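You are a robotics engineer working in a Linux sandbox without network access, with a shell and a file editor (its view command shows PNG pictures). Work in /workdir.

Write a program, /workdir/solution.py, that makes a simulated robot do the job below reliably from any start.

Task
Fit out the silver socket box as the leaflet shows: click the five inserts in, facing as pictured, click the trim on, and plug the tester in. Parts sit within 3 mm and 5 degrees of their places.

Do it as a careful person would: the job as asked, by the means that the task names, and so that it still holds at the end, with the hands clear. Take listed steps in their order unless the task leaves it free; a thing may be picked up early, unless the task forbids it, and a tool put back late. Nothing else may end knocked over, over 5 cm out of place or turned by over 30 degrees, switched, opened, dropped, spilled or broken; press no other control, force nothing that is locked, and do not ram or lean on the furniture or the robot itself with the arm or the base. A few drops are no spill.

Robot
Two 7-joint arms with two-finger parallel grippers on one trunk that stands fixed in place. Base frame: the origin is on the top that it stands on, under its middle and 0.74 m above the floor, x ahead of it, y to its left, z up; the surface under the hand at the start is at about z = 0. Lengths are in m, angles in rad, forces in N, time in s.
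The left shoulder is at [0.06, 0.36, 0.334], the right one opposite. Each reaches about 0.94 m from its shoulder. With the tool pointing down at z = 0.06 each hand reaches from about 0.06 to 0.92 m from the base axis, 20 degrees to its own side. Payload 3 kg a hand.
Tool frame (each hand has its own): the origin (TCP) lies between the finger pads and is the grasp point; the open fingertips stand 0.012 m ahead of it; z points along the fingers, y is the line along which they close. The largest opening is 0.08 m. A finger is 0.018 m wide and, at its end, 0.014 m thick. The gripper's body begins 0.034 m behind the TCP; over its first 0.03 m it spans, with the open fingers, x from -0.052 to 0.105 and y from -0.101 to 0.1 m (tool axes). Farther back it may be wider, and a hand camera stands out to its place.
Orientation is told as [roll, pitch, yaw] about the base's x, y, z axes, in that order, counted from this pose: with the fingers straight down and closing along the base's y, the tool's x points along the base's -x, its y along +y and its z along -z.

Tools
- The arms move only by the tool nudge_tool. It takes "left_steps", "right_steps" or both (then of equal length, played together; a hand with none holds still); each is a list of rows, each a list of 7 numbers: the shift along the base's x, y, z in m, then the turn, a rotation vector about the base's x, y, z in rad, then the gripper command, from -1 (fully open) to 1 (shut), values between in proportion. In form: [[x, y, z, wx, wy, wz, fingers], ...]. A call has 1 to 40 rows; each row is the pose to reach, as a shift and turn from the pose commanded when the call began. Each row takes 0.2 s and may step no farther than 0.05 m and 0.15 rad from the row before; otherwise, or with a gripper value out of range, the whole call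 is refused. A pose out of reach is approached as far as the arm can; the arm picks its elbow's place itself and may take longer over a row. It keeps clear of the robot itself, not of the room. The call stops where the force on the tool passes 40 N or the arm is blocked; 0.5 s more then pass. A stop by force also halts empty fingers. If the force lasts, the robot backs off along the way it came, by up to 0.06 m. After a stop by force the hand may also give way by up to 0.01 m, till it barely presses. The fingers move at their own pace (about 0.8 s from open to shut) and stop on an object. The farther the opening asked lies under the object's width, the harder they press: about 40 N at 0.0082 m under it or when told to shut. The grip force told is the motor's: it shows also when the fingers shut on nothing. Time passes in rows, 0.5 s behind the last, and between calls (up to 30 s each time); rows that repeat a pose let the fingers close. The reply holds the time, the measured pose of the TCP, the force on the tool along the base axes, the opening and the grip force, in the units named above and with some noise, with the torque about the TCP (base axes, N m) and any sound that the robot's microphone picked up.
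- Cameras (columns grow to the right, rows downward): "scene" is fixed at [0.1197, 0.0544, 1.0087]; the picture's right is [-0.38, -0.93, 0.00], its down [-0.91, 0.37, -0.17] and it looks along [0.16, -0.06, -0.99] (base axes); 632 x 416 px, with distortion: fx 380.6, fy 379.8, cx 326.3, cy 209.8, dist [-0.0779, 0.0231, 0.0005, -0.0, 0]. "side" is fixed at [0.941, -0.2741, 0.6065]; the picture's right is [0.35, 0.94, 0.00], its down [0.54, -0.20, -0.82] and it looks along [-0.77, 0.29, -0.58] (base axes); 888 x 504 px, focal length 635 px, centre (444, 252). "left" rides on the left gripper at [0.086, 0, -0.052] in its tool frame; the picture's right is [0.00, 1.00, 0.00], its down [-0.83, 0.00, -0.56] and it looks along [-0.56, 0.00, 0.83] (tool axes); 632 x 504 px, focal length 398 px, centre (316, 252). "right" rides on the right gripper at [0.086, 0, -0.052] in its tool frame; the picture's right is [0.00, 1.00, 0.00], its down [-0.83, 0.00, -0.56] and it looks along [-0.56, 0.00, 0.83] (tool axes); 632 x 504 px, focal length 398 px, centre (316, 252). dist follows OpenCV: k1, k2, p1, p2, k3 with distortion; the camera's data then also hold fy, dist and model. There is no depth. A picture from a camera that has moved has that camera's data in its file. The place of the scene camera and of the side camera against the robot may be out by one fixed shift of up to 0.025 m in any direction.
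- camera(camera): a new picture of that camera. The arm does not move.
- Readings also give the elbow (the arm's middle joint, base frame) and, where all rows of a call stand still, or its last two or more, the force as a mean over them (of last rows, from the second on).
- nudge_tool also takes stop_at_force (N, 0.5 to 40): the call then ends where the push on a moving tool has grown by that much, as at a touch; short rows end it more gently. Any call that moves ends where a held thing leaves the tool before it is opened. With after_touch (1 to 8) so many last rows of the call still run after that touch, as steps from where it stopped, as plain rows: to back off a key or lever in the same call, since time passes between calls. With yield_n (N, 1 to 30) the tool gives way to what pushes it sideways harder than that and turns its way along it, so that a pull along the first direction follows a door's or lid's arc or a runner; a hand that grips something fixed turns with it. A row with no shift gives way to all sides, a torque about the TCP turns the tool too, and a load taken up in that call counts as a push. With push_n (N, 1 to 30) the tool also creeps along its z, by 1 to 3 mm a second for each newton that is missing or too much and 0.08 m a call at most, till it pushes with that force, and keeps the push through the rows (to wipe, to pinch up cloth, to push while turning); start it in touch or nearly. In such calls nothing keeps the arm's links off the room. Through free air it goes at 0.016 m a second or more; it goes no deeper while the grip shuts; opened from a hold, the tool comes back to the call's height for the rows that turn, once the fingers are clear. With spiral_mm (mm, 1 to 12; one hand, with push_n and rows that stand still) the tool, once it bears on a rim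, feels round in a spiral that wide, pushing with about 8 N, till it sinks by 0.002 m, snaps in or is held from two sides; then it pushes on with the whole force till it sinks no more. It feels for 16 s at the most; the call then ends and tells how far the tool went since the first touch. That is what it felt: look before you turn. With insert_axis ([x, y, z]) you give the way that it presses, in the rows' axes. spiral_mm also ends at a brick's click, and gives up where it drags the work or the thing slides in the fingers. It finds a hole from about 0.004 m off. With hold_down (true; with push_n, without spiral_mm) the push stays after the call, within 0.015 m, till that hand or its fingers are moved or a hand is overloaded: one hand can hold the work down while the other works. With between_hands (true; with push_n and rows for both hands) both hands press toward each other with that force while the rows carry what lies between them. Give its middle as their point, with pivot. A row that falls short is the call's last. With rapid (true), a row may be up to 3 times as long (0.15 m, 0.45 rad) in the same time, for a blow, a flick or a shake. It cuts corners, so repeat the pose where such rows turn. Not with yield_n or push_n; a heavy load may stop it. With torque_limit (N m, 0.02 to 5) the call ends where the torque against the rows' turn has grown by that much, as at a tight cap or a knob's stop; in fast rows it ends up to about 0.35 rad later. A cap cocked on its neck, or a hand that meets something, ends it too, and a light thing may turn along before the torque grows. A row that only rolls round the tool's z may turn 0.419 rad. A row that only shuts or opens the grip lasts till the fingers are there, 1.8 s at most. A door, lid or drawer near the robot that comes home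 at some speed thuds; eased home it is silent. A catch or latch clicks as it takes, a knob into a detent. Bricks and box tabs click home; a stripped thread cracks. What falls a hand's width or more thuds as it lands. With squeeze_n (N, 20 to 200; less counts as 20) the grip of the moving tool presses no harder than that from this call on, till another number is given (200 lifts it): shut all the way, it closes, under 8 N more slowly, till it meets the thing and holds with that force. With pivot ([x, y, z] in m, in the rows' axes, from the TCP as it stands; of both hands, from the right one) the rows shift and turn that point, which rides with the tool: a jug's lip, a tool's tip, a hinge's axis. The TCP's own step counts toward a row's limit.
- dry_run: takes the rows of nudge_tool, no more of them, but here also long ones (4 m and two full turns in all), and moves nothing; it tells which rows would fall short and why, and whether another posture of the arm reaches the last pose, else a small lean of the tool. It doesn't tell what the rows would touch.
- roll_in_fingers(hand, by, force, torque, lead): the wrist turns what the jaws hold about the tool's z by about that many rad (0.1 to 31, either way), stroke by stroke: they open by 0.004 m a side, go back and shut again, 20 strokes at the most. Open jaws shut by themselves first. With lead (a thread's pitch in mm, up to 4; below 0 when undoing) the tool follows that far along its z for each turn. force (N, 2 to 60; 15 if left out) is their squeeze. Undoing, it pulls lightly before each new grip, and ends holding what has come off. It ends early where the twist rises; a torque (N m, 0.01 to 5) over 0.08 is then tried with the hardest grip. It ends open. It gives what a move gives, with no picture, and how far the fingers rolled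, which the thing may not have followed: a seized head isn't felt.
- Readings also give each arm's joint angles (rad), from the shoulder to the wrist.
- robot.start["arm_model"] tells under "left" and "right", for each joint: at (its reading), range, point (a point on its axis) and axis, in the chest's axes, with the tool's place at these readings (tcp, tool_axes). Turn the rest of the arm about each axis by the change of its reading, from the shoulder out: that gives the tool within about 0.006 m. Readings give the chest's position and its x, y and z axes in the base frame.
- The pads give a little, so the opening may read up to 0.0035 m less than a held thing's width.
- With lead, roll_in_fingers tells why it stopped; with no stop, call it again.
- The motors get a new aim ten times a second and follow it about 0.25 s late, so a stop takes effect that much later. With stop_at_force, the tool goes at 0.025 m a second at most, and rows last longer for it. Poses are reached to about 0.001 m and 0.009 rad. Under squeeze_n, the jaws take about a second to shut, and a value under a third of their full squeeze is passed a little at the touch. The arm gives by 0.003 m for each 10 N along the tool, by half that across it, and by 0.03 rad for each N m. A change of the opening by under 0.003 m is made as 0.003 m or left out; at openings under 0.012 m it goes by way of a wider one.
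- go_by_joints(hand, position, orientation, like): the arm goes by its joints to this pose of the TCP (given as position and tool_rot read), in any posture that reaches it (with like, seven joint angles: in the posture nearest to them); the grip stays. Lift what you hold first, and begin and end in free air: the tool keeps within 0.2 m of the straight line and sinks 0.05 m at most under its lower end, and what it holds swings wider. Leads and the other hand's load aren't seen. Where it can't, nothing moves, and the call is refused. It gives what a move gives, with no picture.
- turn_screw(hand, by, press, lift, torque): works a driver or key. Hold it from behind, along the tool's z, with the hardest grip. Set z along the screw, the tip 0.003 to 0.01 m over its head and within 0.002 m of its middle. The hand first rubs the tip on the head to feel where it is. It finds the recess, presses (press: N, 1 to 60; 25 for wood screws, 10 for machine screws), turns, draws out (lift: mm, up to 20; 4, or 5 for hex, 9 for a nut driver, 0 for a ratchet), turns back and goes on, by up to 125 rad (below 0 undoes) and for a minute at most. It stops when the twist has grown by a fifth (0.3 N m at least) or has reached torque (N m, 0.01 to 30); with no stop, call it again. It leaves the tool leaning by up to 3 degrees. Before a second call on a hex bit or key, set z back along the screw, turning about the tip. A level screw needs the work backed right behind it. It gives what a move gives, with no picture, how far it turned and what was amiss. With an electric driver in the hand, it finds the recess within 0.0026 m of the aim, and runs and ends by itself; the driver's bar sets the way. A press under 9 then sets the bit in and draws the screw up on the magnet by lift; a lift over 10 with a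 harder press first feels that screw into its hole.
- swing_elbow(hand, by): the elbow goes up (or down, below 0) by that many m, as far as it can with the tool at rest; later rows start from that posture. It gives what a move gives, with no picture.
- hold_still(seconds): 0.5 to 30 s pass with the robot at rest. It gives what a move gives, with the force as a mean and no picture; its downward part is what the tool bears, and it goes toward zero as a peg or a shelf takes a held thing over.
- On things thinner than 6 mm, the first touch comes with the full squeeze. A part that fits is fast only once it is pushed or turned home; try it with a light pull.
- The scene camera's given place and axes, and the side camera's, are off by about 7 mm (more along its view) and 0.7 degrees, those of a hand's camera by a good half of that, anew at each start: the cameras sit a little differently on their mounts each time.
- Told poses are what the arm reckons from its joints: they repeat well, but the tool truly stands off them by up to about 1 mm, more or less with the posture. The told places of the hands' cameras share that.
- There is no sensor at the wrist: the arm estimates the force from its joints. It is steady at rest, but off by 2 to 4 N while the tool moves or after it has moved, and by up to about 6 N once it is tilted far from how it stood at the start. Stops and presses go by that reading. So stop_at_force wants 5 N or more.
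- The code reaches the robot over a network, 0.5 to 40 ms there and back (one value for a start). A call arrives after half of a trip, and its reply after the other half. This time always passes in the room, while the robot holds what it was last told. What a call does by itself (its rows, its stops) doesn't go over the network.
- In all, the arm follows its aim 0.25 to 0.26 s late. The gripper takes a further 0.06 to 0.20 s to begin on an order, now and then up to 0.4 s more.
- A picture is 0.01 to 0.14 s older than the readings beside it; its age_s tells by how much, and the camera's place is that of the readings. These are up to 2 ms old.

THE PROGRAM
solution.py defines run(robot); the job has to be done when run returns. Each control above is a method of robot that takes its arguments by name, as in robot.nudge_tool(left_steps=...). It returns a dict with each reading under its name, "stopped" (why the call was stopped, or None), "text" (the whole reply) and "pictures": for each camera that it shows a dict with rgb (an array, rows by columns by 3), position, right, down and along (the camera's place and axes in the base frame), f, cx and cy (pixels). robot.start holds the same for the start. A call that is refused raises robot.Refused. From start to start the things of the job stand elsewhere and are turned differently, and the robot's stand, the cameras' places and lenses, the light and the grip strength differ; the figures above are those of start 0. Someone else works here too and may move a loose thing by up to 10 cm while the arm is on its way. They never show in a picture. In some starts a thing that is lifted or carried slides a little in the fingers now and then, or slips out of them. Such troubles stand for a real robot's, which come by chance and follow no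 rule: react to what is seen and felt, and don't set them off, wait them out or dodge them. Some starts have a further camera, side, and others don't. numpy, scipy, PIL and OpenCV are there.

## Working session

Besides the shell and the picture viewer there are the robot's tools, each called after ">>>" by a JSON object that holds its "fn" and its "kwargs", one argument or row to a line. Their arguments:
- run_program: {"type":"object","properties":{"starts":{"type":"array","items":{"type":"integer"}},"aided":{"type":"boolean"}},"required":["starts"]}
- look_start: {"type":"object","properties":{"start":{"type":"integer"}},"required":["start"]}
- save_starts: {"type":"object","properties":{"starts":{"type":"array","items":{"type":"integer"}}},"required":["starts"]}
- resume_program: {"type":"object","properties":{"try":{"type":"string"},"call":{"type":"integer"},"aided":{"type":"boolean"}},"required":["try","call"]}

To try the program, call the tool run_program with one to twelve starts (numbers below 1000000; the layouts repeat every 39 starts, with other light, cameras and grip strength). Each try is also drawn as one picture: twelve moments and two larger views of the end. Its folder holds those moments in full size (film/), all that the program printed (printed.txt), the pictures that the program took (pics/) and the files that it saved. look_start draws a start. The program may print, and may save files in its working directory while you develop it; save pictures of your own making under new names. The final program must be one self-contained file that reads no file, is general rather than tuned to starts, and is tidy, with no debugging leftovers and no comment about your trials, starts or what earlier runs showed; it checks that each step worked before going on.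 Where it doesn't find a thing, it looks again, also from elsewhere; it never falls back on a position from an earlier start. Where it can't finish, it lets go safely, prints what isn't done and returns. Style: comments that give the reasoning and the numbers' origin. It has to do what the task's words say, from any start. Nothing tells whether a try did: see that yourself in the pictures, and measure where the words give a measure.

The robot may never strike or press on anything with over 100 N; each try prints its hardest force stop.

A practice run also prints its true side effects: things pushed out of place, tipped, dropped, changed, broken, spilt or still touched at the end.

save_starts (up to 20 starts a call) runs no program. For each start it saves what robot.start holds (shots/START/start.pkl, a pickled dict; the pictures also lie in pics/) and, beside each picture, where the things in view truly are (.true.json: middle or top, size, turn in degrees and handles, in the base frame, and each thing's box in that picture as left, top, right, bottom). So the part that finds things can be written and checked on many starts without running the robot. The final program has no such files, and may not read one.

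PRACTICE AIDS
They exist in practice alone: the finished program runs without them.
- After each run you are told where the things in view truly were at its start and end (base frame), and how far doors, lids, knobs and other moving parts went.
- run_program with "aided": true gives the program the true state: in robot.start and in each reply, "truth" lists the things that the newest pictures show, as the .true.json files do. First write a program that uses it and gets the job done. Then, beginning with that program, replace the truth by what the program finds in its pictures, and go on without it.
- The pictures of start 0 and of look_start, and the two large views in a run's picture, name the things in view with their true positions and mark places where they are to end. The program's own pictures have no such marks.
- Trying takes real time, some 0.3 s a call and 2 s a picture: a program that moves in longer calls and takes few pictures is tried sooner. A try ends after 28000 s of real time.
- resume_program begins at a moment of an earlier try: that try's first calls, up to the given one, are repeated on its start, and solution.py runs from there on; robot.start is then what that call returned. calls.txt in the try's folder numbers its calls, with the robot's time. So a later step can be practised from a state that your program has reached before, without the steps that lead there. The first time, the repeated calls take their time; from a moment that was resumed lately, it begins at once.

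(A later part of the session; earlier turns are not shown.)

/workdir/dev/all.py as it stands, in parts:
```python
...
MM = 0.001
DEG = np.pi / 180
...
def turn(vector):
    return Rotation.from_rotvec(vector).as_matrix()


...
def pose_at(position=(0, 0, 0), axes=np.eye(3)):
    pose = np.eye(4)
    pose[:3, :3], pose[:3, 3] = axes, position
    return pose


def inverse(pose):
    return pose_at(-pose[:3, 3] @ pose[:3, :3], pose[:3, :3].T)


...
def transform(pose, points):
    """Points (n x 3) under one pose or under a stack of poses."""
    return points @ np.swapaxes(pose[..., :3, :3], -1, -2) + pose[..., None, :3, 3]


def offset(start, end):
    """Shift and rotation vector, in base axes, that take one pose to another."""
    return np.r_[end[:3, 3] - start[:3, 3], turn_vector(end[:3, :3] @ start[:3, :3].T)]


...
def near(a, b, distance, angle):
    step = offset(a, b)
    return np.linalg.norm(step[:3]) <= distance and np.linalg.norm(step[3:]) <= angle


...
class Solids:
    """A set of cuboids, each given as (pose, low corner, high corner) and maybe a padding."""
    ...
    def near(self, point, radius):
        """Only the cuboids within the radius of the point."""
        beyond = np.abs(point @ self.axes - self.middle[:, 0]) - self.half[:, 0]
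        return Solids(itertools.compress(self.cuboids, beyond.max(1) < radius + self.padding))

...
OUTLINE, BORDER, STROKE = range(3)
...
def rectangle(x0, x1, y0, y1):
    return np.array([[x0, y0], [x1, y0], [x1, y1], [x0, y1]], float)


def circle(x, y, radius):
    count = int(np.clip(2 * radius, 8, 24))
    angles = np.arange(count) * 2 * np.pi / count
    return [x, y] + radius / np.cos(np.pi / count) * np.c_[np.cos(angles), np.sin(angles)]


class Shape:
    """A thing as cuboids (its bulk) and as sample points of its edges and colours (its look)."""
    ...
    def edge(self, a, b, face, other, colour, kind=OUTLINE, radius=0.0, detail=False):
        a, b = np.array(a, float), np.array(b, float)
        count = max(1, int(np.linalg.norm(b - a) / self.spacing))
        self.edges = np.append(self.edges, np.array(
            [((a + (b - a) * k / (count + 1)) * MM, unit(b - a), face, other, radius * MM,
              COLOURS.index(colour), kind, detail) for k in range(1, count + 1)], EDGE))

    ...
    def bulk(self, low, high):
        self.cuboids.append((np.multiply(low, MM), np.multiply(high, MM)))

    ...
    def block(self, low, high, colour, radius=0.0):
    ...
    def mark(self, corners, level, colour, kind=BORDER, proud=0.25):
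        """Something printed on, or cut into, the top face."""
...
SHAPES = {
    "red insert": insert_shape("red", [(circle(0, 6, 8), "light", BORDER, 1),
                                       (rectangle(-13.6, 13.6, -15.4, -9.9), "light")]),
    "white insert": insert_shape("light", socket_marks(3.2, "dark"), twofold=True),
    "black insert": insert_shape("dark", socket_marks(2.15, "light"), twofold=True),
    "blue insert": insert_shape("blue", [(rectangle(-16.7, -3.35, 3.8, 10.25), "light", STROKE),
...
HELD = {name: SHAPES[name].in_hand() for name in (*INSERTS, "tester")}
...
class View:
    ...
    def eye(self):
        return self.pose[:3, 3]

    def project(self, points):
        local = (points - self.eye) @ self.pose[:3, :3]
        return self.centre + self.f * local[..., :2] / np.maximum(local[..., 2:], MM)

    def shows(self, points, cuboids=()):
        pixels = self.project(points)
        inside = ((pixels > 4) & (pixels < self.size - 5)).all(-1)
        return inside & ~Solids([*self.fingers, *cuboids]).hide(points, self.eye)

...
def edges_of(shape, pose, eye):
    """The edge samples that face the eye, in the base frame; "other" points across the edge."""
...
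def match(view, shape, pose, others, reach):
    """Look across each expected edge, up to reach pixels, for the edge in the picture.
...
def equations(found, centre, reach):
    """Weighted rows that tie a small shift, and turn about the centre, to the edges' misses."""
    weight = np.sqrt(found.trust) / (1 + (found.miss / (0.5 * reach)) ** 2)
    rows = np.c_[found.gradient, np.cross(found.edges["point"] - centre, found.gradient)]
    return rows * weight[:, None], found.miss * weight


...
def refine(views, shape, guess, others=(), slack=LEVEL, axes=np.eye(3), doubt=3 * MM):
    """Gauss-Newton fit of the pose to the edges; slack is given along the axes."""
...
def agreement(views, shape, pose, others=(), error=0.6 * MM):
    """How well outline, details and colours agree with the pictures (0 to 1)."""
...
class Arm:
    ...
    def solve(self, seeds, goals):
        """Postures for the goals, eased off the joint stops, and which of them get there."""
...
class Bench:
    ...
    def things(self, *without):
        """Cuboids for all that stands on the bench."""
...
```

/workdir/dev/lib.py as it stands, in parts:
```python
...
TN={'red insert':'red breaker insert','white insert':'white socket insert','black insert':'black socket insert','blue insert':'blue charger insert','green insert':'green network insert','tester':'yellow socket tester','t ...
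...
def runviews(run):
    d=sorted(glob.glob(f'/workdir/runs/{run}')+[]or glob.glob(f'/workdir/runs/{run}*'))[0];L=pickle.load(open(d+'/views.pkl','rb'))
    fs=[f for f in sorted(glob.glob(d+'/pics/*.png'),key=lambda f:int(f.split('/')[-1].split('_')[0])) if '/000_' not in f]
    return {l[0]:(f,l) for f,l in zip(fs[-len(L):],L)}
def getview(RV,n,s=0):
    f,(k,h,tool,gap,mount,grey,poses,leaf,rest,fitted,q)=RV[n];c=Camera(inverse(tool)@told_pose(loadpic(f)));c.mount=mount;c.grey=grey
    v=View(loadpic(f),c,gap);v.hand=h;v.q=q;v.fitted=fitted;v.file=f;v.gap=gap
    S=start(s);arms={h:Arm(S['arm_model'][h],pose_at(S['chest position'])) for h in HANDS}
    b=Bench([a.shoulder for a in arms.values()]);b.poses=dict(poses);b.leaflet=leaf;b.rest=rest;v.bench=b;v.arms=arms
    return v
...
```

```bash
cd /workdir/dev; cat > w1.py <<'E'
from lib import *
import re
def logviews(runs,name,kinds=('refit','find_held','find_seated')):
    """(run, n, kind, view, truth) for views in which the named part was fitted"""
    out=[]
    for d in sorted(sum([glob.glob(f'/workdir/runs/{r}*') for r in runs],[])):
        run=d.split('/')[-1];RV=runviews(run);n=None;truth=None
        for l in open(d+'/log.txt'):
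            m=re.match(r'  #(\d+) camera',l)
            if m: n=int(m[1])
            elif l.startswith('  #'): n=None
            m=re.match(r' +true '+TN[name]+r' (.*)',l)
            if m: truth=eval(m[1])
            m=re.match(r'(\w+) '+name+r' (\d\.\d+) (?:\[(.*?)\])?',l)
            if m and m[1] in kinds and n:
                P=None
                if m[3]: a=np.array(m[3].split(),float);P=pose_at(a[:3]/1000,Rotation.from_euler('xyz',a[3:],degrees=True).as_matrix())
                out.append(dict(run=run,n=n,kind=m[1],score=float(m[2]),pose=P,truth=truth,RV=RV));n=None
    return out
def truepose(name,t):
    R=turn(t[3]*DEG*Z)
    if name=='tester': R=R@turn(t[4]*DEG*X);return pose_at(np.array(t[:3])+R[:,2]*.01,R)
    return pose_at(t[:3],R)
if __name__=='__main__':
    L=logviews(['032','035'],'tester')
    for l in L:
        v=getview(l['RV'],l['n']);T=truepose('tester',l['truth'])
        print(l['run'],l['n'],l['kind'],l['score'],l['truth'],'eye',np.round(transform(inverse(T),v.eye[None])[0]*1000))
E
python w1.py | awk '{ if ($3!="refit" || 1) print }' | head -150
```

```text
032_start12 147 refit 0.82 (0.167, 0.194, 0.018, -74.0, 90) eye [ 22. 165.   3.]
032_start12 274 refit 0.01 (0.125, 0.203, 0.018, -92.0, 90) eye [121. 120. -82.]
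032_start12 276 refit 0.71 (0.125, 0.203, 0.018, -92.0, 90) eye [117. 120.   4.]
032_start12 280 find_held 0.73 (0.125, 0.203, 0.018, -92.0, 90) eye [97. 47.  3.]
032_start12 283 find_held 0.74 (0.142, 0.045, 0.086, 45.0, 90) eye [99. 46.  3.]
032_start12 293 refit 0.78 (0.142, 0.046, 0.018, 45.0, 90) eye [ -1. 170.  36.]
032_start12 297 find_held 0.68 (0.142, 0.046, 0.018, 45.0, 90) eye [ -2. 118. -18.]
032_start12 300 find_held 0.8 (0.3, 0.128, 0.095, -90.0, 0) eye [ -2. 117. -18.]
032_start12 302 find_held 0.8 (0.298, 0.127, 0.083, -90.0, 0) eye [ -1. 117. -18.]
032_start12 317 refit 0.93 (0.3, 0.127, 0.064, -90.0, 0) eye [ 85.  -4. 126.]
032_start12 328 refit 0.92 (0.3, 0.127, 0.059, -90.0, 0) eye [ 84.  -4. 150.]
032_start13 108 refit 0.76 (0.328, -0.039, 0.018, 147.0, 90) eye [ 29. 168. -78.]
032_start13 249 refit 0.74 (0.328, -0.039, 0.018, 147.0, 90) eye [-39. 153.   1.]
032_start13 253 refit 0.78 (0.328, -0.039, 0.018, 147.0, 90) eye [  1. 140. -81.]
032_start13 257 find_held 0.66 (0.328, -0.039, 0.018, 147.0, 90) eye [ -1.  65. -82.]
032_start13 260 find_held 0.73 (0.383, -0.087, 0.085, 135.0, 90) eye [ -1.  66. -81.]
032_start13 268 refit 0.87 (0.383, -0.087, 0.018, 135.0, 90) eye [ -1. 153.  37.]
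032_start13 272 find_held 0.76 (0.383, -0.087, 0.018, 135.0, 90) eye [ -2. 100. -16.]
032_start13 275 find_held 0.92 (0.25, 0.179, 0.094, -90.0, 0) eye [ -2.  99. -15.]
032_start13 277 find_held 0.89 (0.249, 0.178, 0.081, -90.0, 1) eye [ -2.  99. -15.]
032_start13 288 refit 0.92 (0.25, 0.177, 0.064, -90.0, 0) eye [-85.  -1. 125.]
032_start13 299 refit 0.93 (0.25, 0.177, 0.059, -90.0, 0) eye [-84.  -1. 149.]
032_start24 65 refit 0.9 (0.234, -0.124, 0.018, -166.0, 90) eye [ 83. 142. 129.]
032_start24 228 refit 0.76 (0.234, -0.124, 0.018, -166.0, 90) eye [-87. 148.  -2.]
032_start24 232 find_held 0.2 (0.234, -0.124, 0.018, -166.0, 90) eye [-90.  71.  -2.]
032_start24 236 refit 0.0 (0.234, -0.124, 0.018, -166.0, 90) eye [-100.  309.  -24.]
032_start24 238 refit 0.0 (0.234, -0.124, 0.018, -166.0, 90) eye [-24. 309. 100.]
032_start24 240 refit 0.67 (0.234, -0.124, 0.018, -166.0, 90) eye [-49. 166.  -2.]
032_start24 244 find_held 0.6 (0.234, -0.124, 0.018, -166.0, 90) eye [-69.  93.  -2.]
032_start24 247 find_held 0.84 (0.143, -0.046, 0.086, 137.0, 90) eye [-69.  94.  -3.]
032_start24 254 refit 0.0 (0.233, -0.123, 0.018, -168.0, 90) eye [-88. 309.  56.]
032_start24 256 refit 0.0 (0.233, -0.123, 0.018, -168.0, 90) eye [ 54. 309.  85.]
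032_start24 260 refit 0.75 (0.233, -0.123, 0.018, -168.0, 90) eye [-13. 183.  64.]
032_start24 262 refit 0.81 (0.233, -0.123, 0.018, -168.0, 90) eye [ 87. 148.  -8.]
032_start24 266 find_held 0.61 (0.233, -0.123, 0.018, -168.0, 90) eye [87. 73. -1.]
032_start24 270 find_held 0.78 (0.148, -0.031, 0.082, 0.0, 90) eye [87. 76. -1.]
032_start24 280 refit 0.91 (0.149, -0.03, 0.018, 0.0, 90) eye [ -0.  76. 131.]
032_start24 284 find_held 0.64 (0.149, -0.03, 0.018, 0.0, 90) eye [ 0.  8. 99.]
032_start24 288 find_held 0.66 (0.301, 0.027, 0.094, -91.0, 0) eye [ -1.   8. 100.]
032_start24 290 find_held 0.66 (0.299, 0.027, 0.081, -90.0, 0) eye [-2.  8. 99.]
032_start24 305 refit 0.93 (0.3, 0.027, 0.064, -90.0, 0) eye [ 84.  -1. 117.]
032_start24 316 refit 0.93 (0.3, 0.027, 0.059, -90.0, 0) eye [ 84.  -1. 140.]
032_start5 249 refit 0.71 (0.101, 0.011, 0.018, -46.0, 90) eye [ 88. 155.   1.]
032_start5 255 refit 0.0 (0.101, 0.011, 0.018, -46.0, 90) eye [-21. 324.  24.]
032_start5 260 refit 0.84 (0.101, 0.011, 0.018, -46.0, 90) eye [  -2.   79. -140.]
032_start5 265 refit 0.69 (0.101, 0.011, 0.018, -46.0, 90) eye [ 89. 146.   1.]
032_start5 271 refit 0.0 (0.101, 0.011, 0.018, -46.0, 90) eye [-18. 318.  20.]
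032_start5 273 refit 0.0 (0.101, 0.011, 0.018, -46.0, 90) eye [-18. 318.  20.]
032_start5 275 refit 0.74 (0.101, 0.011, 0.018, -46.0, 90) eye [ 88. 147.   2.]
032_start5 280 refit 0.7 (0.101, 0.011, 0.018, -46.0, 90) eye [ 80. 154.  -1.]
032_start5 287 refit 0.0 (0.101, 0.011, 0.018, -46.0, 90) eye [-21. 324.  23.]
032_start5 289 refit 0.0 (0.101, 0.011, 0.018, -46.0, 90) eye [-22. 324.  23.]
032_start5 293 refit 0.68 (0.101, 0.011, 0.018, -46.0, 90) eye [ 88. 146.   2.]
032_start5 298 refit 0.61 (0.101, 0.011, 0.018, -46.0, 90) eye [ 87. 155.   1.]
032_start5 302 find_held 0.45 (0.101, 0.011, 0.018, -46.0, 90) eye [ 19. 123.   0.]
032_start5 305 find_held 0.75 (0.323, -0.114, 0.087, 46.0, 90) eye [ 21. 123.  -1.]
032_start5 314 refit 0.93 (0.324, -0.115, 0.018, 45.0, 90) eye [ -0. 142.  55.]
032_start5 318 find_held 0.8 (0.324, -0.115, 0.018, 45.0, 90) eye [ -3. 100.  -5.]
032_start5 322 find_held 0.94 (0.248, 0.228, 0.096, -90.0, 0) eye [ -1. 100.  -4.]
032_start5 324 find_held 0.88 (0.249, 0.227, 0.082, -90.0, 0) eye [ -2. 100.  -4.]
032_start5 330 refit 0.92 (0.25, 0.227, 0.065, -90.0, 0) eye [-85.  -3. 119.]
032_start5 341 refit 0.93 (0.25, 0.227, 0.059, -90.0, 0) eye [-84.  -2. 144.]
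035_start10 38 refit 0.49 (0.356, -0.352, 0.018, -161.0, 90) eye [  29.  173. -173.]
035_start10 250 refit 0.95 (0.356, -0.352, 0.018, -161.0, 90) eye [ -3. 129.  89.]
035_start10 254 find_held 0.7 (0.356, -0.352, 0.018, -161.0, 90) eye [-5. 53. 90.]
035_start10 257 find_held 0.68 (0.431, -0.291, 0.088, -180.0, 90) eye [-2. 52. 91.]
035_start10 264 refit 0.9 (0.43, -0.291, 0.018, 180.0, 90) eye [ -3.  88. 137.]
035_start10 268 find_held 0.7 (0.43, -0.291, 0.018, 180.0, 90) eye [ -4.  19. 104.]
035_start10 271 find_held 0.72 (0.3, -0.073, 0.095, -90.0, 0) eye [ -3.  20. 105.]
035_start10 273 find_held 0.72 (0.3, -0.073, 0.081, -90.0, 0) eye [ -4.  20. 104.]
035_start10 287 refit 0.57 (0.3, -0.073, 0.065, -90.0, 0) eye [-88.   3. 121.]
035_start10 298 refit 0.91 (0.3, -0.073, 0.059, -90.0, 1) eye [-87.   6. 146.]
035_start11 215 refit 0.61 (0.294, -0.209, 0.02, -177.0, 77) eye [ -1. 102. 128.]
035_start11 217 refit 0.55 (0.294, -0.209, 0.02, -177.0, 77) eye [ -2. 150. -63.]
035_start11 219 refit 0.44 (0.294, -0.209, 0.02, -177.0, 77) eye [  3. 171. -13.]
035_start11 224 refit 0.62 (0.294, -0.209, 0.02, -177.0, 77) eye [ 12. 162. -12.]
035_start11 228 find_held 0.64 (0.294, -0.209, 0.02, -177.0, 77) eye [ -2.  96. -48.]
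035_start11 232 find_held 0.67 (0.3, 0.027, 0.096, -90.0, 3) eye [ -3.  97. -46.]
035_start11 234 find_held 0.69 (0.3, 0.027, 0.081, -90.0, 3) eye [ -2.  97. -46.]
035_start11 241 refit 0.52 (0.299, 0.027, 0.071, -90.0, 2) eye [-90.   3. 115.]
035_start11 252 refit 0.91 (0.3, 0.027, 0.059, -90.0, 0) eye [-89.  -3. 142.]
035_start12 141 refit 0.82 (0.167, 0.194, 0.018, -74.0, 90) eye [ 81. 125. 143.]
035_start12 253 refit 0.77 (0.167, 0.194, 0.018, -74.0, 90) eye [117. 120.   5.]
035_start12 257 find_held 0.53 (0.167, 0.194, 0.018, -74.0, 90) eye [101.  40.   1.]
035_start12 260 find_held 0.76 (0.143, 0.066, 0.08, 45.0, 90) eye [98. 53.  3.]
035_start12 271 refit 0.77 (0.142, 0.066, 0.018, 45.0, 90) eye [ -0. 162.  35.]
035_start12 275 find_held 0.72 (0.142, 0.066, 0.018, 45.0, 90) eye [ -2. 109. -19.]
035_start12 278 find_held 0.77 (0.299, 0.129, 0.095, -90.0, 0) eye [ -2. 109. -19.]
035_start12 280 find_held 0.76 (0.298, 0.127, 0.082, -90.0, 0) eye [ -2. 109. -18.]
035_start12 295 refit 0.93 (0.3, 0.127, 0.063, -90.0, 0) eye [ 85.  -3. 125.]
035_start12 305 refit 0.93 (0.3, 0.127, 0.059, -90.0, 0) eye [ 84.  -4. 150.]
035_start15 95 refit 0.86 (0.156, -0.045, 0.018, -55.0, 90) eye [ 51. 156. -25.]
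035_start15 237 refit 0.78 (0.156, -0.045, 0.018, -55.0, 90) eye [ -2. 156.  57.]
035_start15 241 find_held 0.78 (0.156, -0.045, 0.018, -55.0, 90) eye [ 1. 83. 78.]
035_start15 244 find_held 0.79 (0.142, -0.032, 0.085, 45.0, 90) eye [-1. 84. 78.]
035_start15 253 refit 0.7 (0.142, -0.032, 0.018, 45.0, 90) eye [  0. 158.  40.]
035_start15 257 find_held 0.51 (0.142, -0.032, 0.018, 45.0, 90) eye [  0. 105. -16.]
035_start15 260 find_held 0.73 (0.303, 0.027, 0.096, -90.0, 0) eye [  1. 105. -16.]
035_start15 262 find_held 0.8 (0.299, 0.027, 0.083, -90.0, 1) eye [  1. 105. -17.]
035_start15 270 refit 0.91 (0.3, 0.027, 0.064, -90.0, 1) eye [-86.   2. 129.]
035_start15 281 refit 0.92 (0.3, 0.027, 0.059, -90.0, 0) eye [-85.  -0. 154.]
035_start16 237 refit 0.86 (0.293, -0.253, 0.018, 141.0, 90) eye [ -2. 147.  26.]
035_start16 241 find_held 0.76 (0.293, -0.253, 0.018, 141.0, 90) eye [ -2.  93. -31.]
035_start16 244 find_held 0.74 (0.249, 0.077, 0.096, -90.0, 1) eye [ -2.  93. -29.]
035_start16 246 find_held 0.78 (0.25, 0.077, 0.082, -90.0, 2) eye [ -2.  93. -31.]
035_start16 254 refit 0.53 (0.25, 0.077, 0.065, -90.0, 0) eye [-88.  -2. 112.]
035_start16 265 refit 0.93 (0.25, 0.077, 0.059, -90.0, 0) eye [-88.  -2. 137.]
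035_start18 225 refit 0.92 (0.16, -0.098, 0.018, -108.0, 90) eye [ -4. 129.  86.]
035_start18 229 find_held 0.74 (0.16, -0.098, 0.018, -108.0, 90) eye [-1. 53. 85.]
035_start18 232 find_held 0.71 (0.4, -0.2, 0.086, -90.0, 90) eye [-1. 53. 85.]
035_start18 239 refit 0.77 (0.4, -0.2, 0.018, -90.0, 90) eye [  0. 152.   7.]
035_start18 243 find_held 0.74 (0.4, -0.2, 0.018, -90.0, 90) eye [  1.  91. -41.]
035_start18 246 find_held 0.75 (0.299, 0.126, 0.096, -89.0, 3) eye [  1.  91. -40.]
035_start18 248 find_held 0.72 (0.299, 0.127, 0.082, -90.0, 4) eye [  0.  91. -42.]
035_start18 256 refit 0.48 (0.299, 0.127, 0.07, -90.0, 2) eye [ 93.   8. 121.]
035_start18 267 refit 0.94 (0.3, 0.127, 0.059, -90.0, 0) eye [ 92.   2. 148.]
035_start21 227 refit 0.77 (0.337, -0.24, 0.018, -31.0, 90) eye [ -3.  78. 127.]
035_start21 231 find_held 0.67 (0.337, -0.24, 0.018, -31.0, 90) eye [-2. 10. 96.]
035_start21 235 find_held 0.66 (0.25, 0.076, 0.095, -89.0, 0) eye [-1. 10. 96.]
035_start21 237 find_held 0.67 (0.25, 0.077, 0.082, -90.0, 1) eye [-1. 13. 95.]
035_start21 251 refit 0.92 (0.25, 0.077, 0.064, -90.0, 0) eye [ 87.  -0. 119.]
035_start21 262 refit 0.91 (0.25, 0.077, 0.059, -90.0, 0) eye [ 87.   1. 143.]
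035_start25 225 refit 0.72 (0.203, 0.037, 0.018, 97.0, 90) eye [ -4. 130.  94.]
035_start25 229 find_held 0.55 (0.203, 0.037, 0.018, 97.0, 90) eye [-1. 55. 96.]
035_start25 232 find_held 0.73 (0.399, -0.079, 0.086, 90.0, 90) eye [-1. 55. 96.]
035_start25 242 refit 0.92 (0.399, -0.079, 0.018, 90.0, 90) eye [  1. 143.  33.]
035_start25 246 find_held 0.81 (0.399, -0.079, 0.018, 90.0, 90) eye [  1.  90. -21.]
035_start25 250 find_held 0.82 (0.299, 0.228, 0.096, -90.0, 0) eye [  3.  90. -21.]
035_start25 252 find_held 0.82 (0.299, 0.226, 0.083, -90.0, 0) eye [  1.  91. -20.]
035_start25 262 refit 0.94 (0.3, 0.227, 0.064, -90.0, 0) eye [ 94.  -1. 122.]
035_start25 273 refit 0.89 (0.3, 0.227, 0.059, -90.0, 0) eye [ 66.  64. 147.]
035_start27 32 refit 0.0 (0.25, -0.296, 0.026, -31.0, 31) eye [-92. 263. 137.]
035_start27 36 refit 0.22 (0.25, -0.296, 0.026, -31.0, 31) eye [-20. 151. 265.]
035_start27 43 refit 0.94 (0.25, -0.296, 0.026, -31.0, 31) eye [ 41.  45. 176.]
035_start27 79 refit 0.83 (0.25, -0.296, 0.026, -31.0, 31) eye [-194.  177.   16.]
035_start27 251 refit 0.9 (0.25, -0.296, 0.026, -31.0, 31) eye [-21.  42. 151.]
035_start27 255 find_held 0.9 (0.25, -0.296, 0.026, -31.0, 31) eye [-11. -14.  99.]
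035_start27 258 find_held 0.83 (0.299, -0.073, 0.096, 90.0, 1) eye [   3. -102.   34.]
035_start27 260 find_held 0.85 (0.299, -0.073, 0.081, 90.0, 1) eye [   2. -101.   34.]
035_start27 266 refit 0.45 (0.3, -0.073, 0.065, 90.0, 0) eye [-92.  -4. 123.]
035_start27 277 refit 0.92 (0.3, -0.073, 0.059, 90.0, 0) eye [-90.  -3. 148.]
035_start5 243 refit 0.75 (0.101, 0.011, 0.018, -46.0, 90) eye [  1. 157. -27.]
035_start5 248 refit 0.76 (0.101, 0.011, 0.018, -46.0, 90) eye [ 11. 166. -24.]
035_start5 252 find_held 0.79 (0.101, 0.011, 0.018, -46.0, 90) eye [  8. 113.  31.]
035_start5 255 find_held 0.83 (0.317, -0.153, 0.084, -46.0, 93) eye [  1. 114.  30.]
035_start5 264 refit 0.8 (0.318, -0.153, 0.018, -46.0, 90) eye [  2.  79. 142.]
035_start5 268 find_held 0.7 (0.318, -0.153, 0.018, -46.0, 90) eye [  0.  11. 110.]
035_start5 272 find_held 0.72 (0.249, 0.226, 0.093, -90.0, 0) eye [ -0.  11. 111.]
035_start5 274 find_held 0.71 (0.252, 0.228, 0.084, -90.0, 4) eye [ -0.  11. 110.]
035_start5 283 find_held 0.71 (0.252, 0.228, 0.093, -90.0, 3) eye [ -0.   9. 110.]
```

```bash
cd /workdir/dev; cat > w2.py <<'E'
from w1 import *
L=logviews(['032','035'],'tester');D={(l['run'],l['n']):l for l in L}
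SHAPES['h']=HELD['tester']
def over(v,sh,p,size=560,k=None):
    d=np.linalg.norm(p[:3,3]-v.eye);k=k or size/(v.f*.075/d)
    im=cv2.resize(np.clip(255*(np.clip(v.rgb[:,:,::-1],0,9)/1.9)**.8,0,255).astype(np.uint8),None,fx=k,fy=k,interpolation=cv2.INTER_CUBIC)
    m=match(v,sh,p,(),3)
    for uv in v.project(m.edges['point']): cv2.circle(im,tuple(((uv+.5)*k-.5).round().astype(int).tolist()),2,(255,0,255),-1)
    c=((v.project(p[:3,3]-.008*p[:3,2])+.5)*k);return cv2.getRectSubPix(im,(size,size),tuple(c.tolist()))[::-1,::-1]
if __name__=='__main__':
  ims=[]
  for key in [('032_start24',244),('035_start12',257),('035_start12',260),('035_start15',257),('035_start18',246),('035_start25',229)]:
    l=D[key];v=getview(l['RV'],l['n']);T=truepose('tester',l['truth'])
    if key==('035_start18',246): T=truepose('tester',l['truth'][:4]+(-3,))
    f=refine([v],HELD['tester'],T,(),np.array([.005,.005,.001,.002,.002,.01]));print(key,f.score,offset(T,f.pose)*1000)
    ims.append(over(v,HELD['tester'],f.pose))
  cv2.imwrite('../v/a.png',np.vstack([np.hstack(ims[:3]),np.hstack(ims[3:])]))
E
python w2.py
```

```text
('032_start24', 244) 0.7277424000687613 [ 0.114   0.083   0.0624  0.0796  0.0729 -1.8316]
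('035_start12', 257) 0.8131641843934678 [  0.151   -0.8642   0.1825   0.06     1.4459 -10.1104]
('035_start12', 260) 0.761343405683697 [1.2536 1.2737 1.1634 0.2251 0.0187 3.13  ]
('035_start15', 257) 0.7795727519912479 [-0.5596  0.1783  1.7401  0.2099  0.3609 10.0695]
('035_start18', 246) 0.7644377087956878 [ 0.9481  0.6446 -0.4889 -0.9662 -0.2213  3.1024]
('035_start25', 229) 0.15554993577577372 [ 0.3381 -0.162   0.1155 -0.1421 -0.1019 -0.0247]
```

View /workdir/v/a.png

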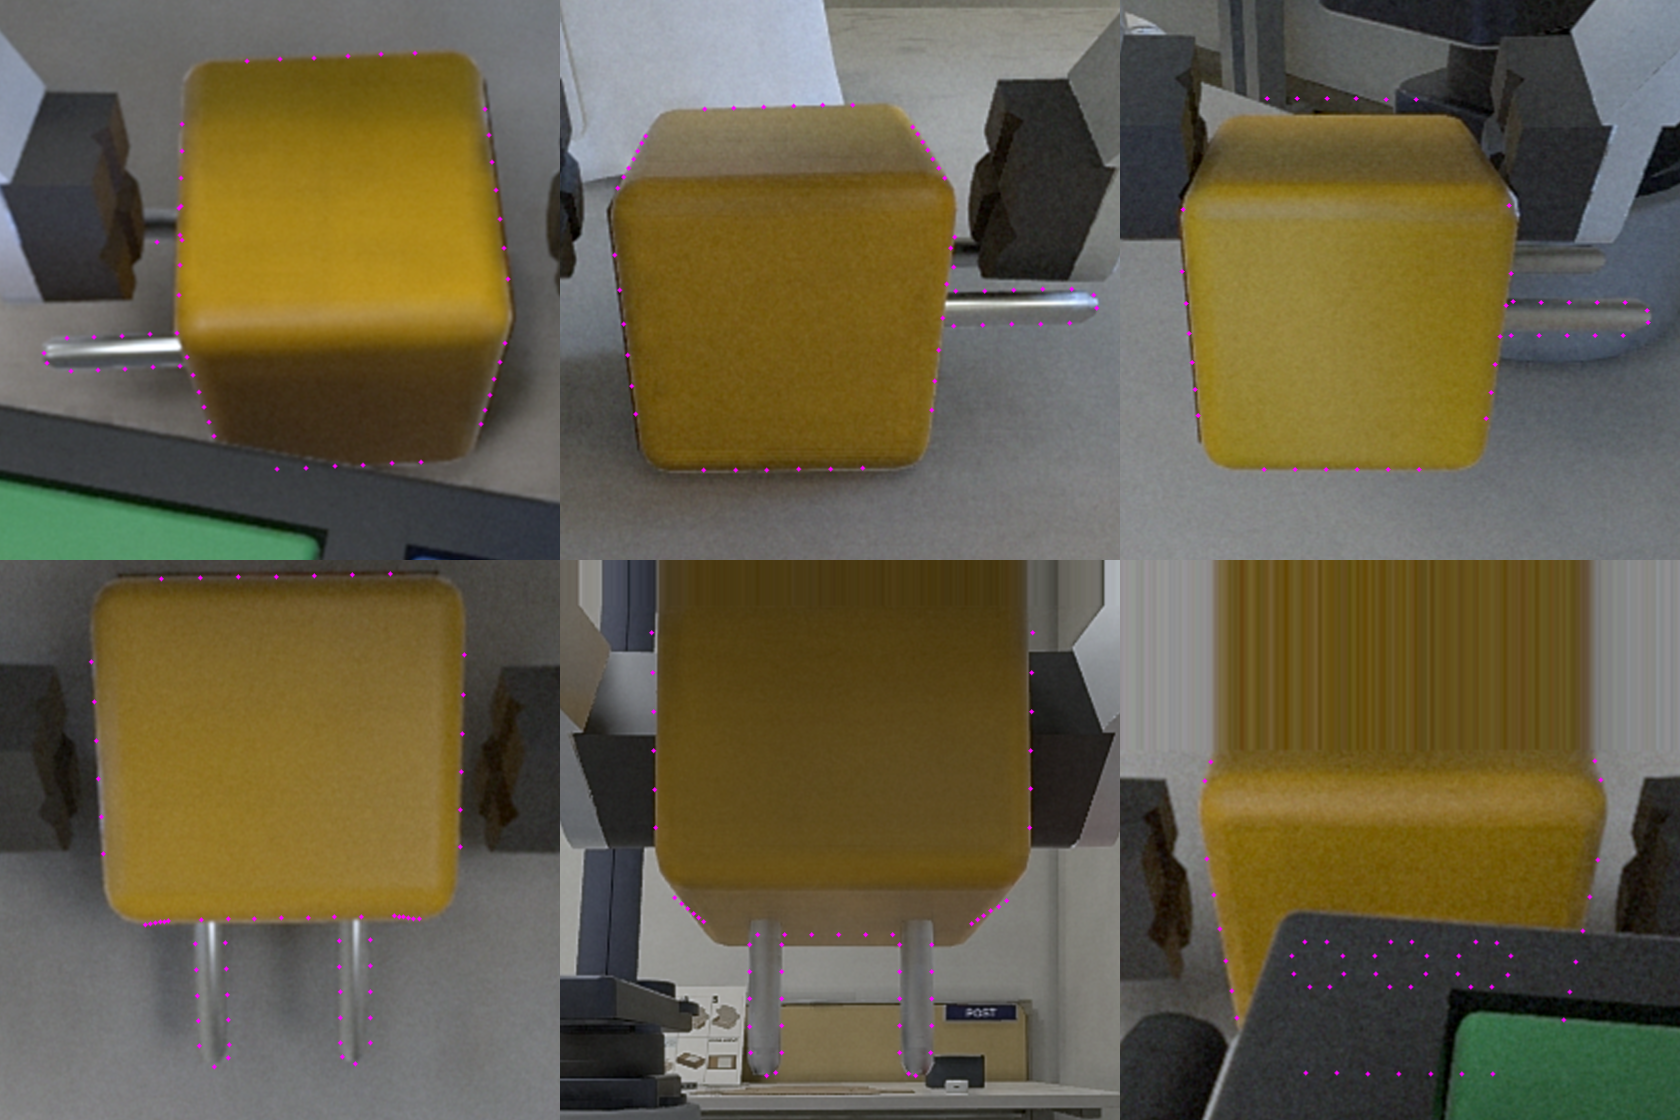

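```bash
cd /workdir/dev; cat > w3.py <<'E'
from w2 import *
ims=[]
for key in [('032_start24',284),('035_start10',268),('035_start21',235),('035_start18',229),('035_start15',244),('035_start27',255)]:
    l=D[key];v=getview(l['RV'],l['n']);T=truepose('tester',l['truth'])
    f=refine([v],HELD['tester'],T,(),np.array([.005,.005,.001,.002,.002,.01]));print(key,f.score,offset(T,f.pose)*1000)
    ims.append(over(v,HELD['tester'],f.pose))
cv2.imwrite('../v/a.png',np.vstack([np.hstack(ims[:3]),np.hstack(ims[3:])]))
E
python w3.py
```

```text
('032_start24', 284) 0.7988708170024441 [ 0.5555 -0.5237 -0.1481  0.1871  0.142  -1.0324]
('035_start10', 268) 0.8303825966917361 [ 0.2603  0.4588 -0.1367 -0.951  -0.5968  1.4538]
('035_start21', 235) 0.8277203172314511 [-0.2161 -0.3861  0.0234 -0.0411 -0.1372 -8.259 ]
('035_start18', 229) 0.8624217390642205 [ 0.5366  0.2223 -0.0713 -0.028  -0.1819 -1.0511]
('035_start15', 244) 0.9045294078855419 [ 1.0861 -0.4288  0.5083  0.0294 -0.0197  1.0142]
('035_start27', 255) 0.13782763211770296 [ 0.5466  1.0851  0.0026  0.035  -0.0193  0.0723]
```

View /workdir/v/a.png

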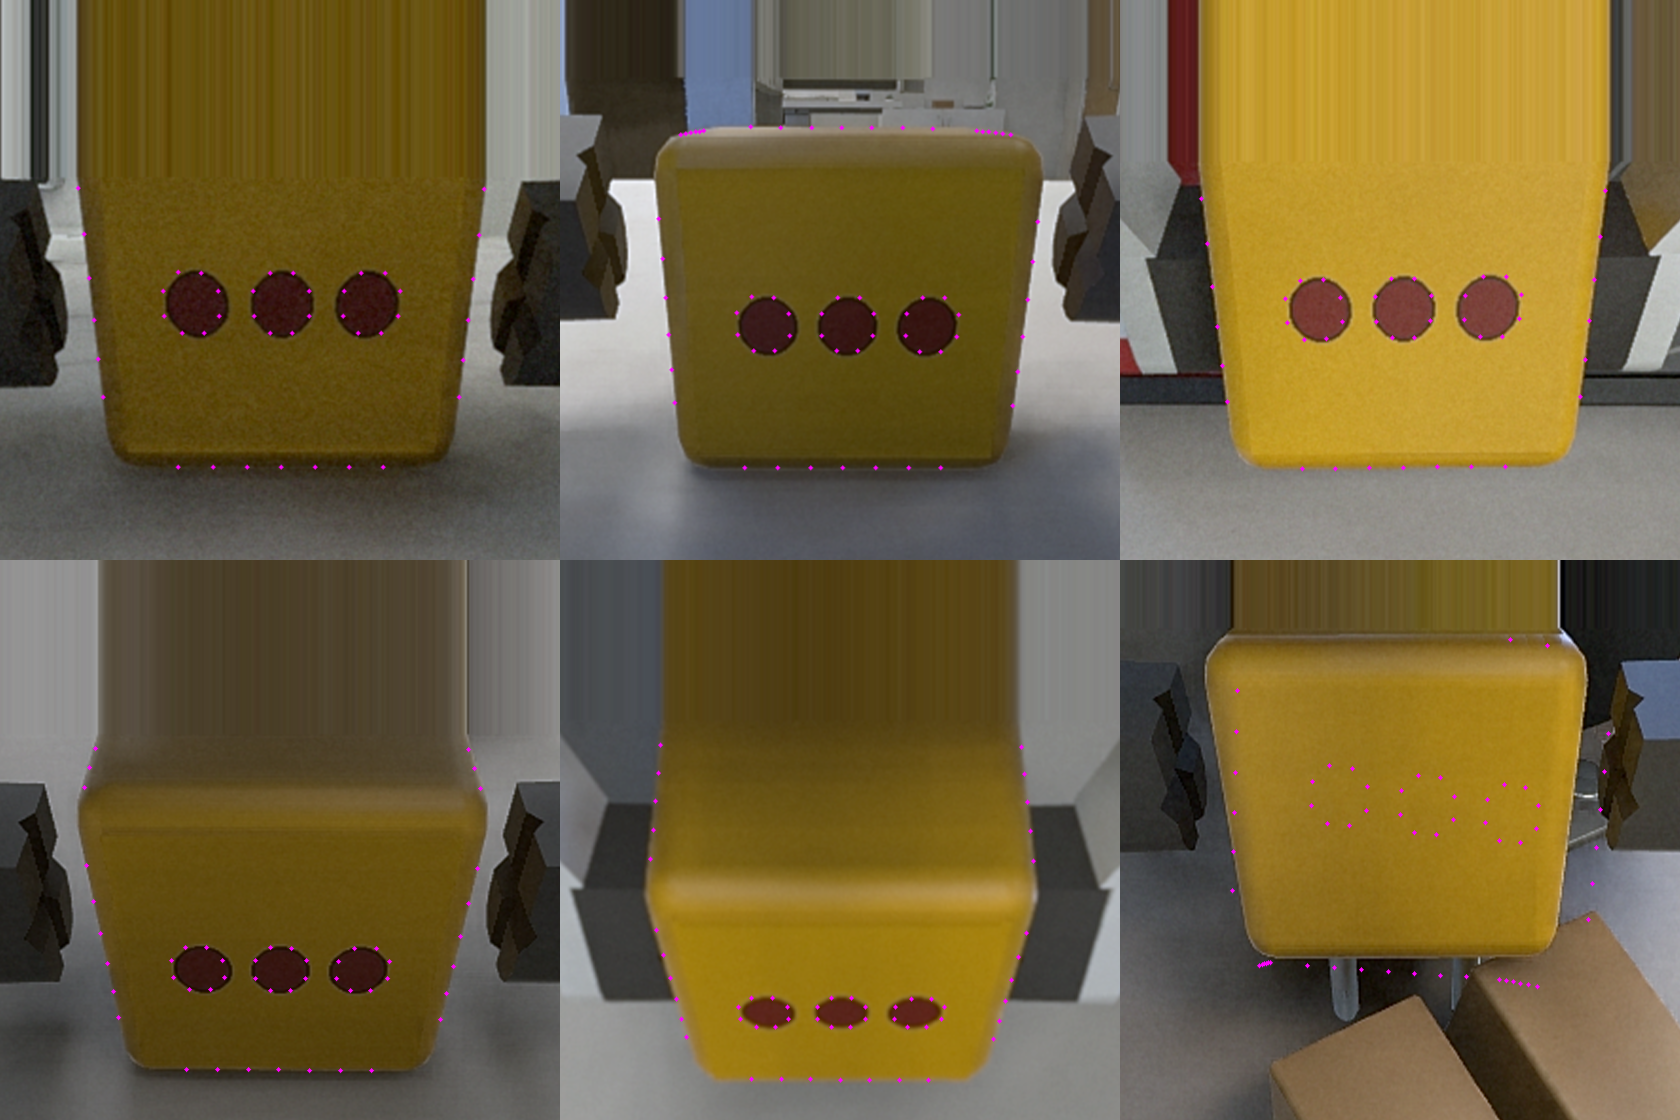

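```bash
cd /workdir/dev; cat > w4.py <<'E'
from w2 import *
def tshape(x):
    hx,hy,z0,z1,r,tip,pr,ps,ls,lr,lz,ly=x
    shape = Shape("yellow", ups=(Y, X, -Z))
    shape.block((-hx, -hy, -z0), (hx, hy, z1), "yellow", radius=r)
    for x in (-ps, ps):
        shape.bulk((x - 2, -2, -37.5), (x + 2, 2, -17.5))
        for side, front in itertools.product((X, -X), (Y, -Y)):
            shape.edge((x, 0, -38), (x, 0, -17.5), side, front, "any", radius=pr, detail=True)
        for side in (X, -X, Y, -Y) * 3:
            t, along = np.array([x, 0, -tip+pr]), np.cross(side, Z)
            shape.edge(t - along, t + along, -Z, side, "any", radius=pr, detail=True)
    for x in (-ls, 0, ls):
        shape.mark(circle(x, ly, lr), lz, "dark",proud=0)
    return shape
def bundle(make,x0,sig,obs,names):
    x=np.array(x0,float);x0=x.copy();n=len(x)
    for it in range(4):
        sh=make(x);shs=[make(x+1e-3*e) for e in np.eye(n)];H=np.diag(1/np.array(sig)**2);g=H@(x0-x);tot=[];sc=[]
        for o in obs:
            v,T,slack,others=o['v'],o['T'],o['slack'],o['others']
            f=refine([v],sh,T,others,slack,doubt=2*MM);p=f.pose;sc.append(agreement([v],sh,p,others,.25*MM))
            if f.score<.55: continue
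            m=match(v,sh,p,others,2.5);rows,want=equations(m,p[:3,3],2.5);w=np.sqrt(m.trust)/(1+(m.miss/1.25)**2)
            e0=edges_of(sh,p,v.eye);keep=v.shows(e0['point'],others);J=[]
            for s in shs:
                e=edges_of(s,p,v.eye)
                if len(e)!=len(e0): J=None;break
                J.append(((e['point']-e0['point'])[keep]*m.gradient).sum(1)/1e-3*w)
            if J is None: continue
            J=np.array(J).T;A=np.vstack([rows,np.diag(1/slack)]);b=np.r_[want,offset(p,T)/slack];J=np.vstack([J,np.zeros((6,n))])
            Q=np.eye(len(A))-A@np.linalg.solve(A.T@A,A.T);H+=J.T@Q@J;g+=J.T@Q@b;tot+=list(np.abs(m.miss[m.trust>.5]))
        print(it,'median miss %.3f'%np.median(tot),len(tot),'score %.3f'%np.mean(sc));x=x+np.linalg.solve(H,g)
    print({k:(round(a,2),round(s,2)) for k,a,s in zip(names.split(),x.tolist(),np.sqrt(np.diag(np.linalg.inv(H))).tolist())});return x
if __name__=='__main__':
    obs=[]
    for l in L:
        t=l['truth']
        if (t[2],t[4]) not in((.018,90),(.059,0)) or l['score']<.45: continue
        v=getview(l['RV'],l['n']);T=truepose('tester',t)
        obs.append(dict(v=v,T=T,slack=np.array([.003,.003,.001,.003,.003,.01]),others=Solids(v.bench.things('tester')).near(T[:3,3],.1).cuboids))
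    print(len(obs))
    bundle(tshape,[19.8,17.8,18.1,17.55,4.01,37.5,2,9.5,8.65,3.1,17.75,0],[.3,.3,.3,.3,1,.5,.3,.1,.5,.3,.5,.2],obs,'hx hy z0 z1 r tip pr ps ls lr lz ly')
E
time python w4.py
```

```text
95
0 median miss 0.248 5438 score 0.798
1 median miss 0.221 5518 score 0.811
2 median miss 0.219 5567 score 0.810
3 median miss 0.225 5614 score 0.808
{'hx': (19.81, 0.03), 'hy': (17.8, 0.03), 'z0': (18.39, 0.15), 'z1': (17.45, 0.14), 'r': (3.96, 0.08), 'tip': (37.72, 0.15), 'pr': (1.88, 0.01), 'ps': (9.52, 0.02), 'ls': (8.51, 0.02), 'lr': (3.07, 0.01), 'lz': (17.71, 0.14), 'ly': (-0.14, 0.03)}
real	0m11.922s
user	0m10.433s
sys	0m1.273s
```

```bash
cd /workdir/dev; cat > w5.py <<'E'
from w4 import *
def ishape(colour,x,marks):
    fh,fb,ft,r,bh,bb,br,pr=x[:8]
    shape = Shape(colour, ups=(Z, X, -X, Y, -Y, -Z))
    shape.block((-fh, -fh, fb), (fh, fh, ft), colour, radius=r)
    shape.block((-bh, -bh, -bb), (bh, bh, 10.9), "dark", radius=br)
    for corners,c,k,p in marks: shape.mark(corners, 19, c,k,pr+p)
    return shape
B=[22.5,10.9,19,.8,20.35,19,.8,.25];BS=[.3,.5,.05,.5,.3,.3,.5,.3];BN='fh fb ft r bh bb br pr '
def jack(a,b,c,d,e): return np.array([[-a, b], [-a, c], [-d, c], [-d, e], [d, e],[d, c], [a, c], [a, b]])
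M={'red insert':('red',lambda x:[(circle(0,x[0],x[1]),'light',BORDER,x[2]),(rectangle(-x[3],x[3],x[4],x[5]),'light',BORDER,0)],[6,8.2,.75,13.6,-15.4,-9.9],'cy cr cp bx by0 by1'),
'white insert':('light',lambda x:[(circle(-x[0],0,x[1]),'dark',BORDER,0),(circle(x[0],0,x[1]),'dark',BORDER,0),(circle(0,0,x[2]),'dark',STROKE,0)],[9.5,3.2,18.15],'s r ring'),
'black insert':('dark',lambda x:[(circle(-x[0],0,x[1]),'dark',BORDER,0),(circle(x[0],0,x[1]),'dark',BORDER,0),(circle(0,0,x[2]),'light',STROKE,0)],[9.5,2.15,18.15],'s r ring'),
'blue insert':('blue',lambda x:[(rectangle(-x[0],-x[1],x[2],x[3]),'light',STROKE,0),(rectangle(x[1],x[0],x[2],x[3]),'light',STROKE,0),(rectangle(-x[4],x[4],x[5],x[6]),'light',STROKE,0)],[16.7,3.35,3.8,10.25,4.4,-10.85,-7.35],'xo xi y0 y1 cx cy0 cy1'),
'green insert':('green',lambda x:[(rectangle(-x[0],x[0],x[1],x[2]),'light',BORDER,0),(jack(*x[3:]),'dark',BORDER,0)],[14.1,9.8,17.3,7.1,2.7,-9,3.1,-13.2],'lx ly0 ly1 a b c d e')}
for name,(c,mk,x0,nm) in M.items():
    obs=[]
    for l in logviews(['032','035'],name):
        t=l['truth']
        if (t[2],t[4]) not in((.019,0),) and not (l['kind']=='find_held' and t[4]==0 and t[2]>.06) or l['score']<.45: continue
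        v=getview(l['RV'],l['n']);T=truepose(name,t)
        if np.linalg.norm(v.eye-T[:3,3])>.2: continue
        a=.003 if t[2]==.019 else .006
        obs.append(dict(v=v,T=T,slack=np.array([.003,.003,.001,a,a,.01]),others=Solids(v.bench.things(name)).near(T[:3,3],.1).cuboids))
    print(name,len(obs))
    bundle(lambda x:ishape(c,x,mk(x[8:])),B+x0,BS+[.5]*len(x0),obs,BN+nm)
E
time python w5.py
```

```text
red insert 59
0 median miss 0.199 4926 score 0.865
1 median miss 0.124 4820 score 0.903
2 median miss 0.125 4673 score 0.902
3 median miss 0.125 4673 score 0.902
{'fh': (22.41, 0.04), 'fb': (10.98, 0.1), 'ft': (18.99, 0.05), 'r': (0.87, 0.12), 'bh': (20.38, 0.06), 'bb': (18.9, 0.13), 'br': (1.18, 0.25), 'pr': (0.33, 0.06), 'cy': (6.01, 0.02), 'cr': (7.98, 0.02), 'cp': (0.54, 0.03), 'bx': (13.34, 0.04), 'by0': (-15.23, 0.03), 'by1': (-9.65, 0.02)}
white insert 59
0 median miss 0.154 4529 score 0.693
1 median miss 0.128 4443 score 0.693
2 median miss 0.125 4444 score 0.693
3 median miss 0.123 4445 score 0.693
{'fh': (22.46, 0.04), 'fb': (10.99, 0.07), 'ft': (19.02, 0.04), 'r': (3.18, 0.01), 'bh': (20.4, 0.06), 'bb': (18.96, 0.14), 'br': (1.36, 0.26), 'pr': (0.34, 0.05), 's': (9.51, 0.02), 'ring': (18.06, 0.03)}
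black insert 63
0 median miss 0.188 5220 score 0.816
1 median miss 0.139 5100 score 0.822
2 median miss 0.138 5103 score 0.822
3 median miss 0.138 5103 score 0.823
{'fh': (22.46, 0.05), 'fb': (11.2, 0.12), 'ft': (18.99, 0.05), 'r': (2.11, 0.01), 'bh': (20.33, 0.06), 'bb': (18.85, 0.14), 'br': (0.93, 0.28), 'pr': (0.26, 0.06), 's': (9.52, 0.02), 'ring': (18.01, 0.03)}
blue insert 54
0 median miss 0.169 4170 score 0.849
1 median miss 0.150 4076 score 0.871
2 median miss 0.150 4075 score 0.871
3 median miss 0.150 4076 score 0.872
{'fh': (22.41, 0.05), 'fb': (10.95, 0.11), 'ft': (18.98, 0.05), 'r': (0.72, 0.14), 'bh': (20.36, 0.05), 'bb': (18.88, 0.13), 'br': (0.93, 0.24), 'pr': (0.39, 0.06), 'xo': (16.46, 0.05), 'xi': (2.96, 0.04), 'y0': (3.71, 0.02), 'y1': (10.15, 0.02), 'cx': (4.56, 0.04), 'cy0': (-10.84, 0.03), 'cy1': (-7.39, 0.03)}
green insert 62
0 median miss 0.238 4811 score 0.809
1 median miss 0.140 4712 score 0.893
2 median miss 0.134 4712 score 0.894
3 median miss 0.133 4712 score 0.894
{'fh': (22.35, 0.04), 'fb': (11.16, 0.03), 'ft': (18.96, 0.03), 'r': (0.56, 0.08), 'bh': (20.42, 0.05), 'bb': (18.97, 0.1), 'br': (1.41, 0.23), 'pr': (0.41, 0.03), 'lx': (14.11, 0.05), 'ly0': (9.56, 0.02), 'ly1': (16.68, 0.03), 'a': (7.07, 0.03), 'b': (2.58, 0.02), 'c': (-8.74, 0.03), 'd': (3.04, 0.04), 'e': (-12.76, 0.04)}
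real	0m38.446s
user	0m35.703s
sys	0m1.576s
```

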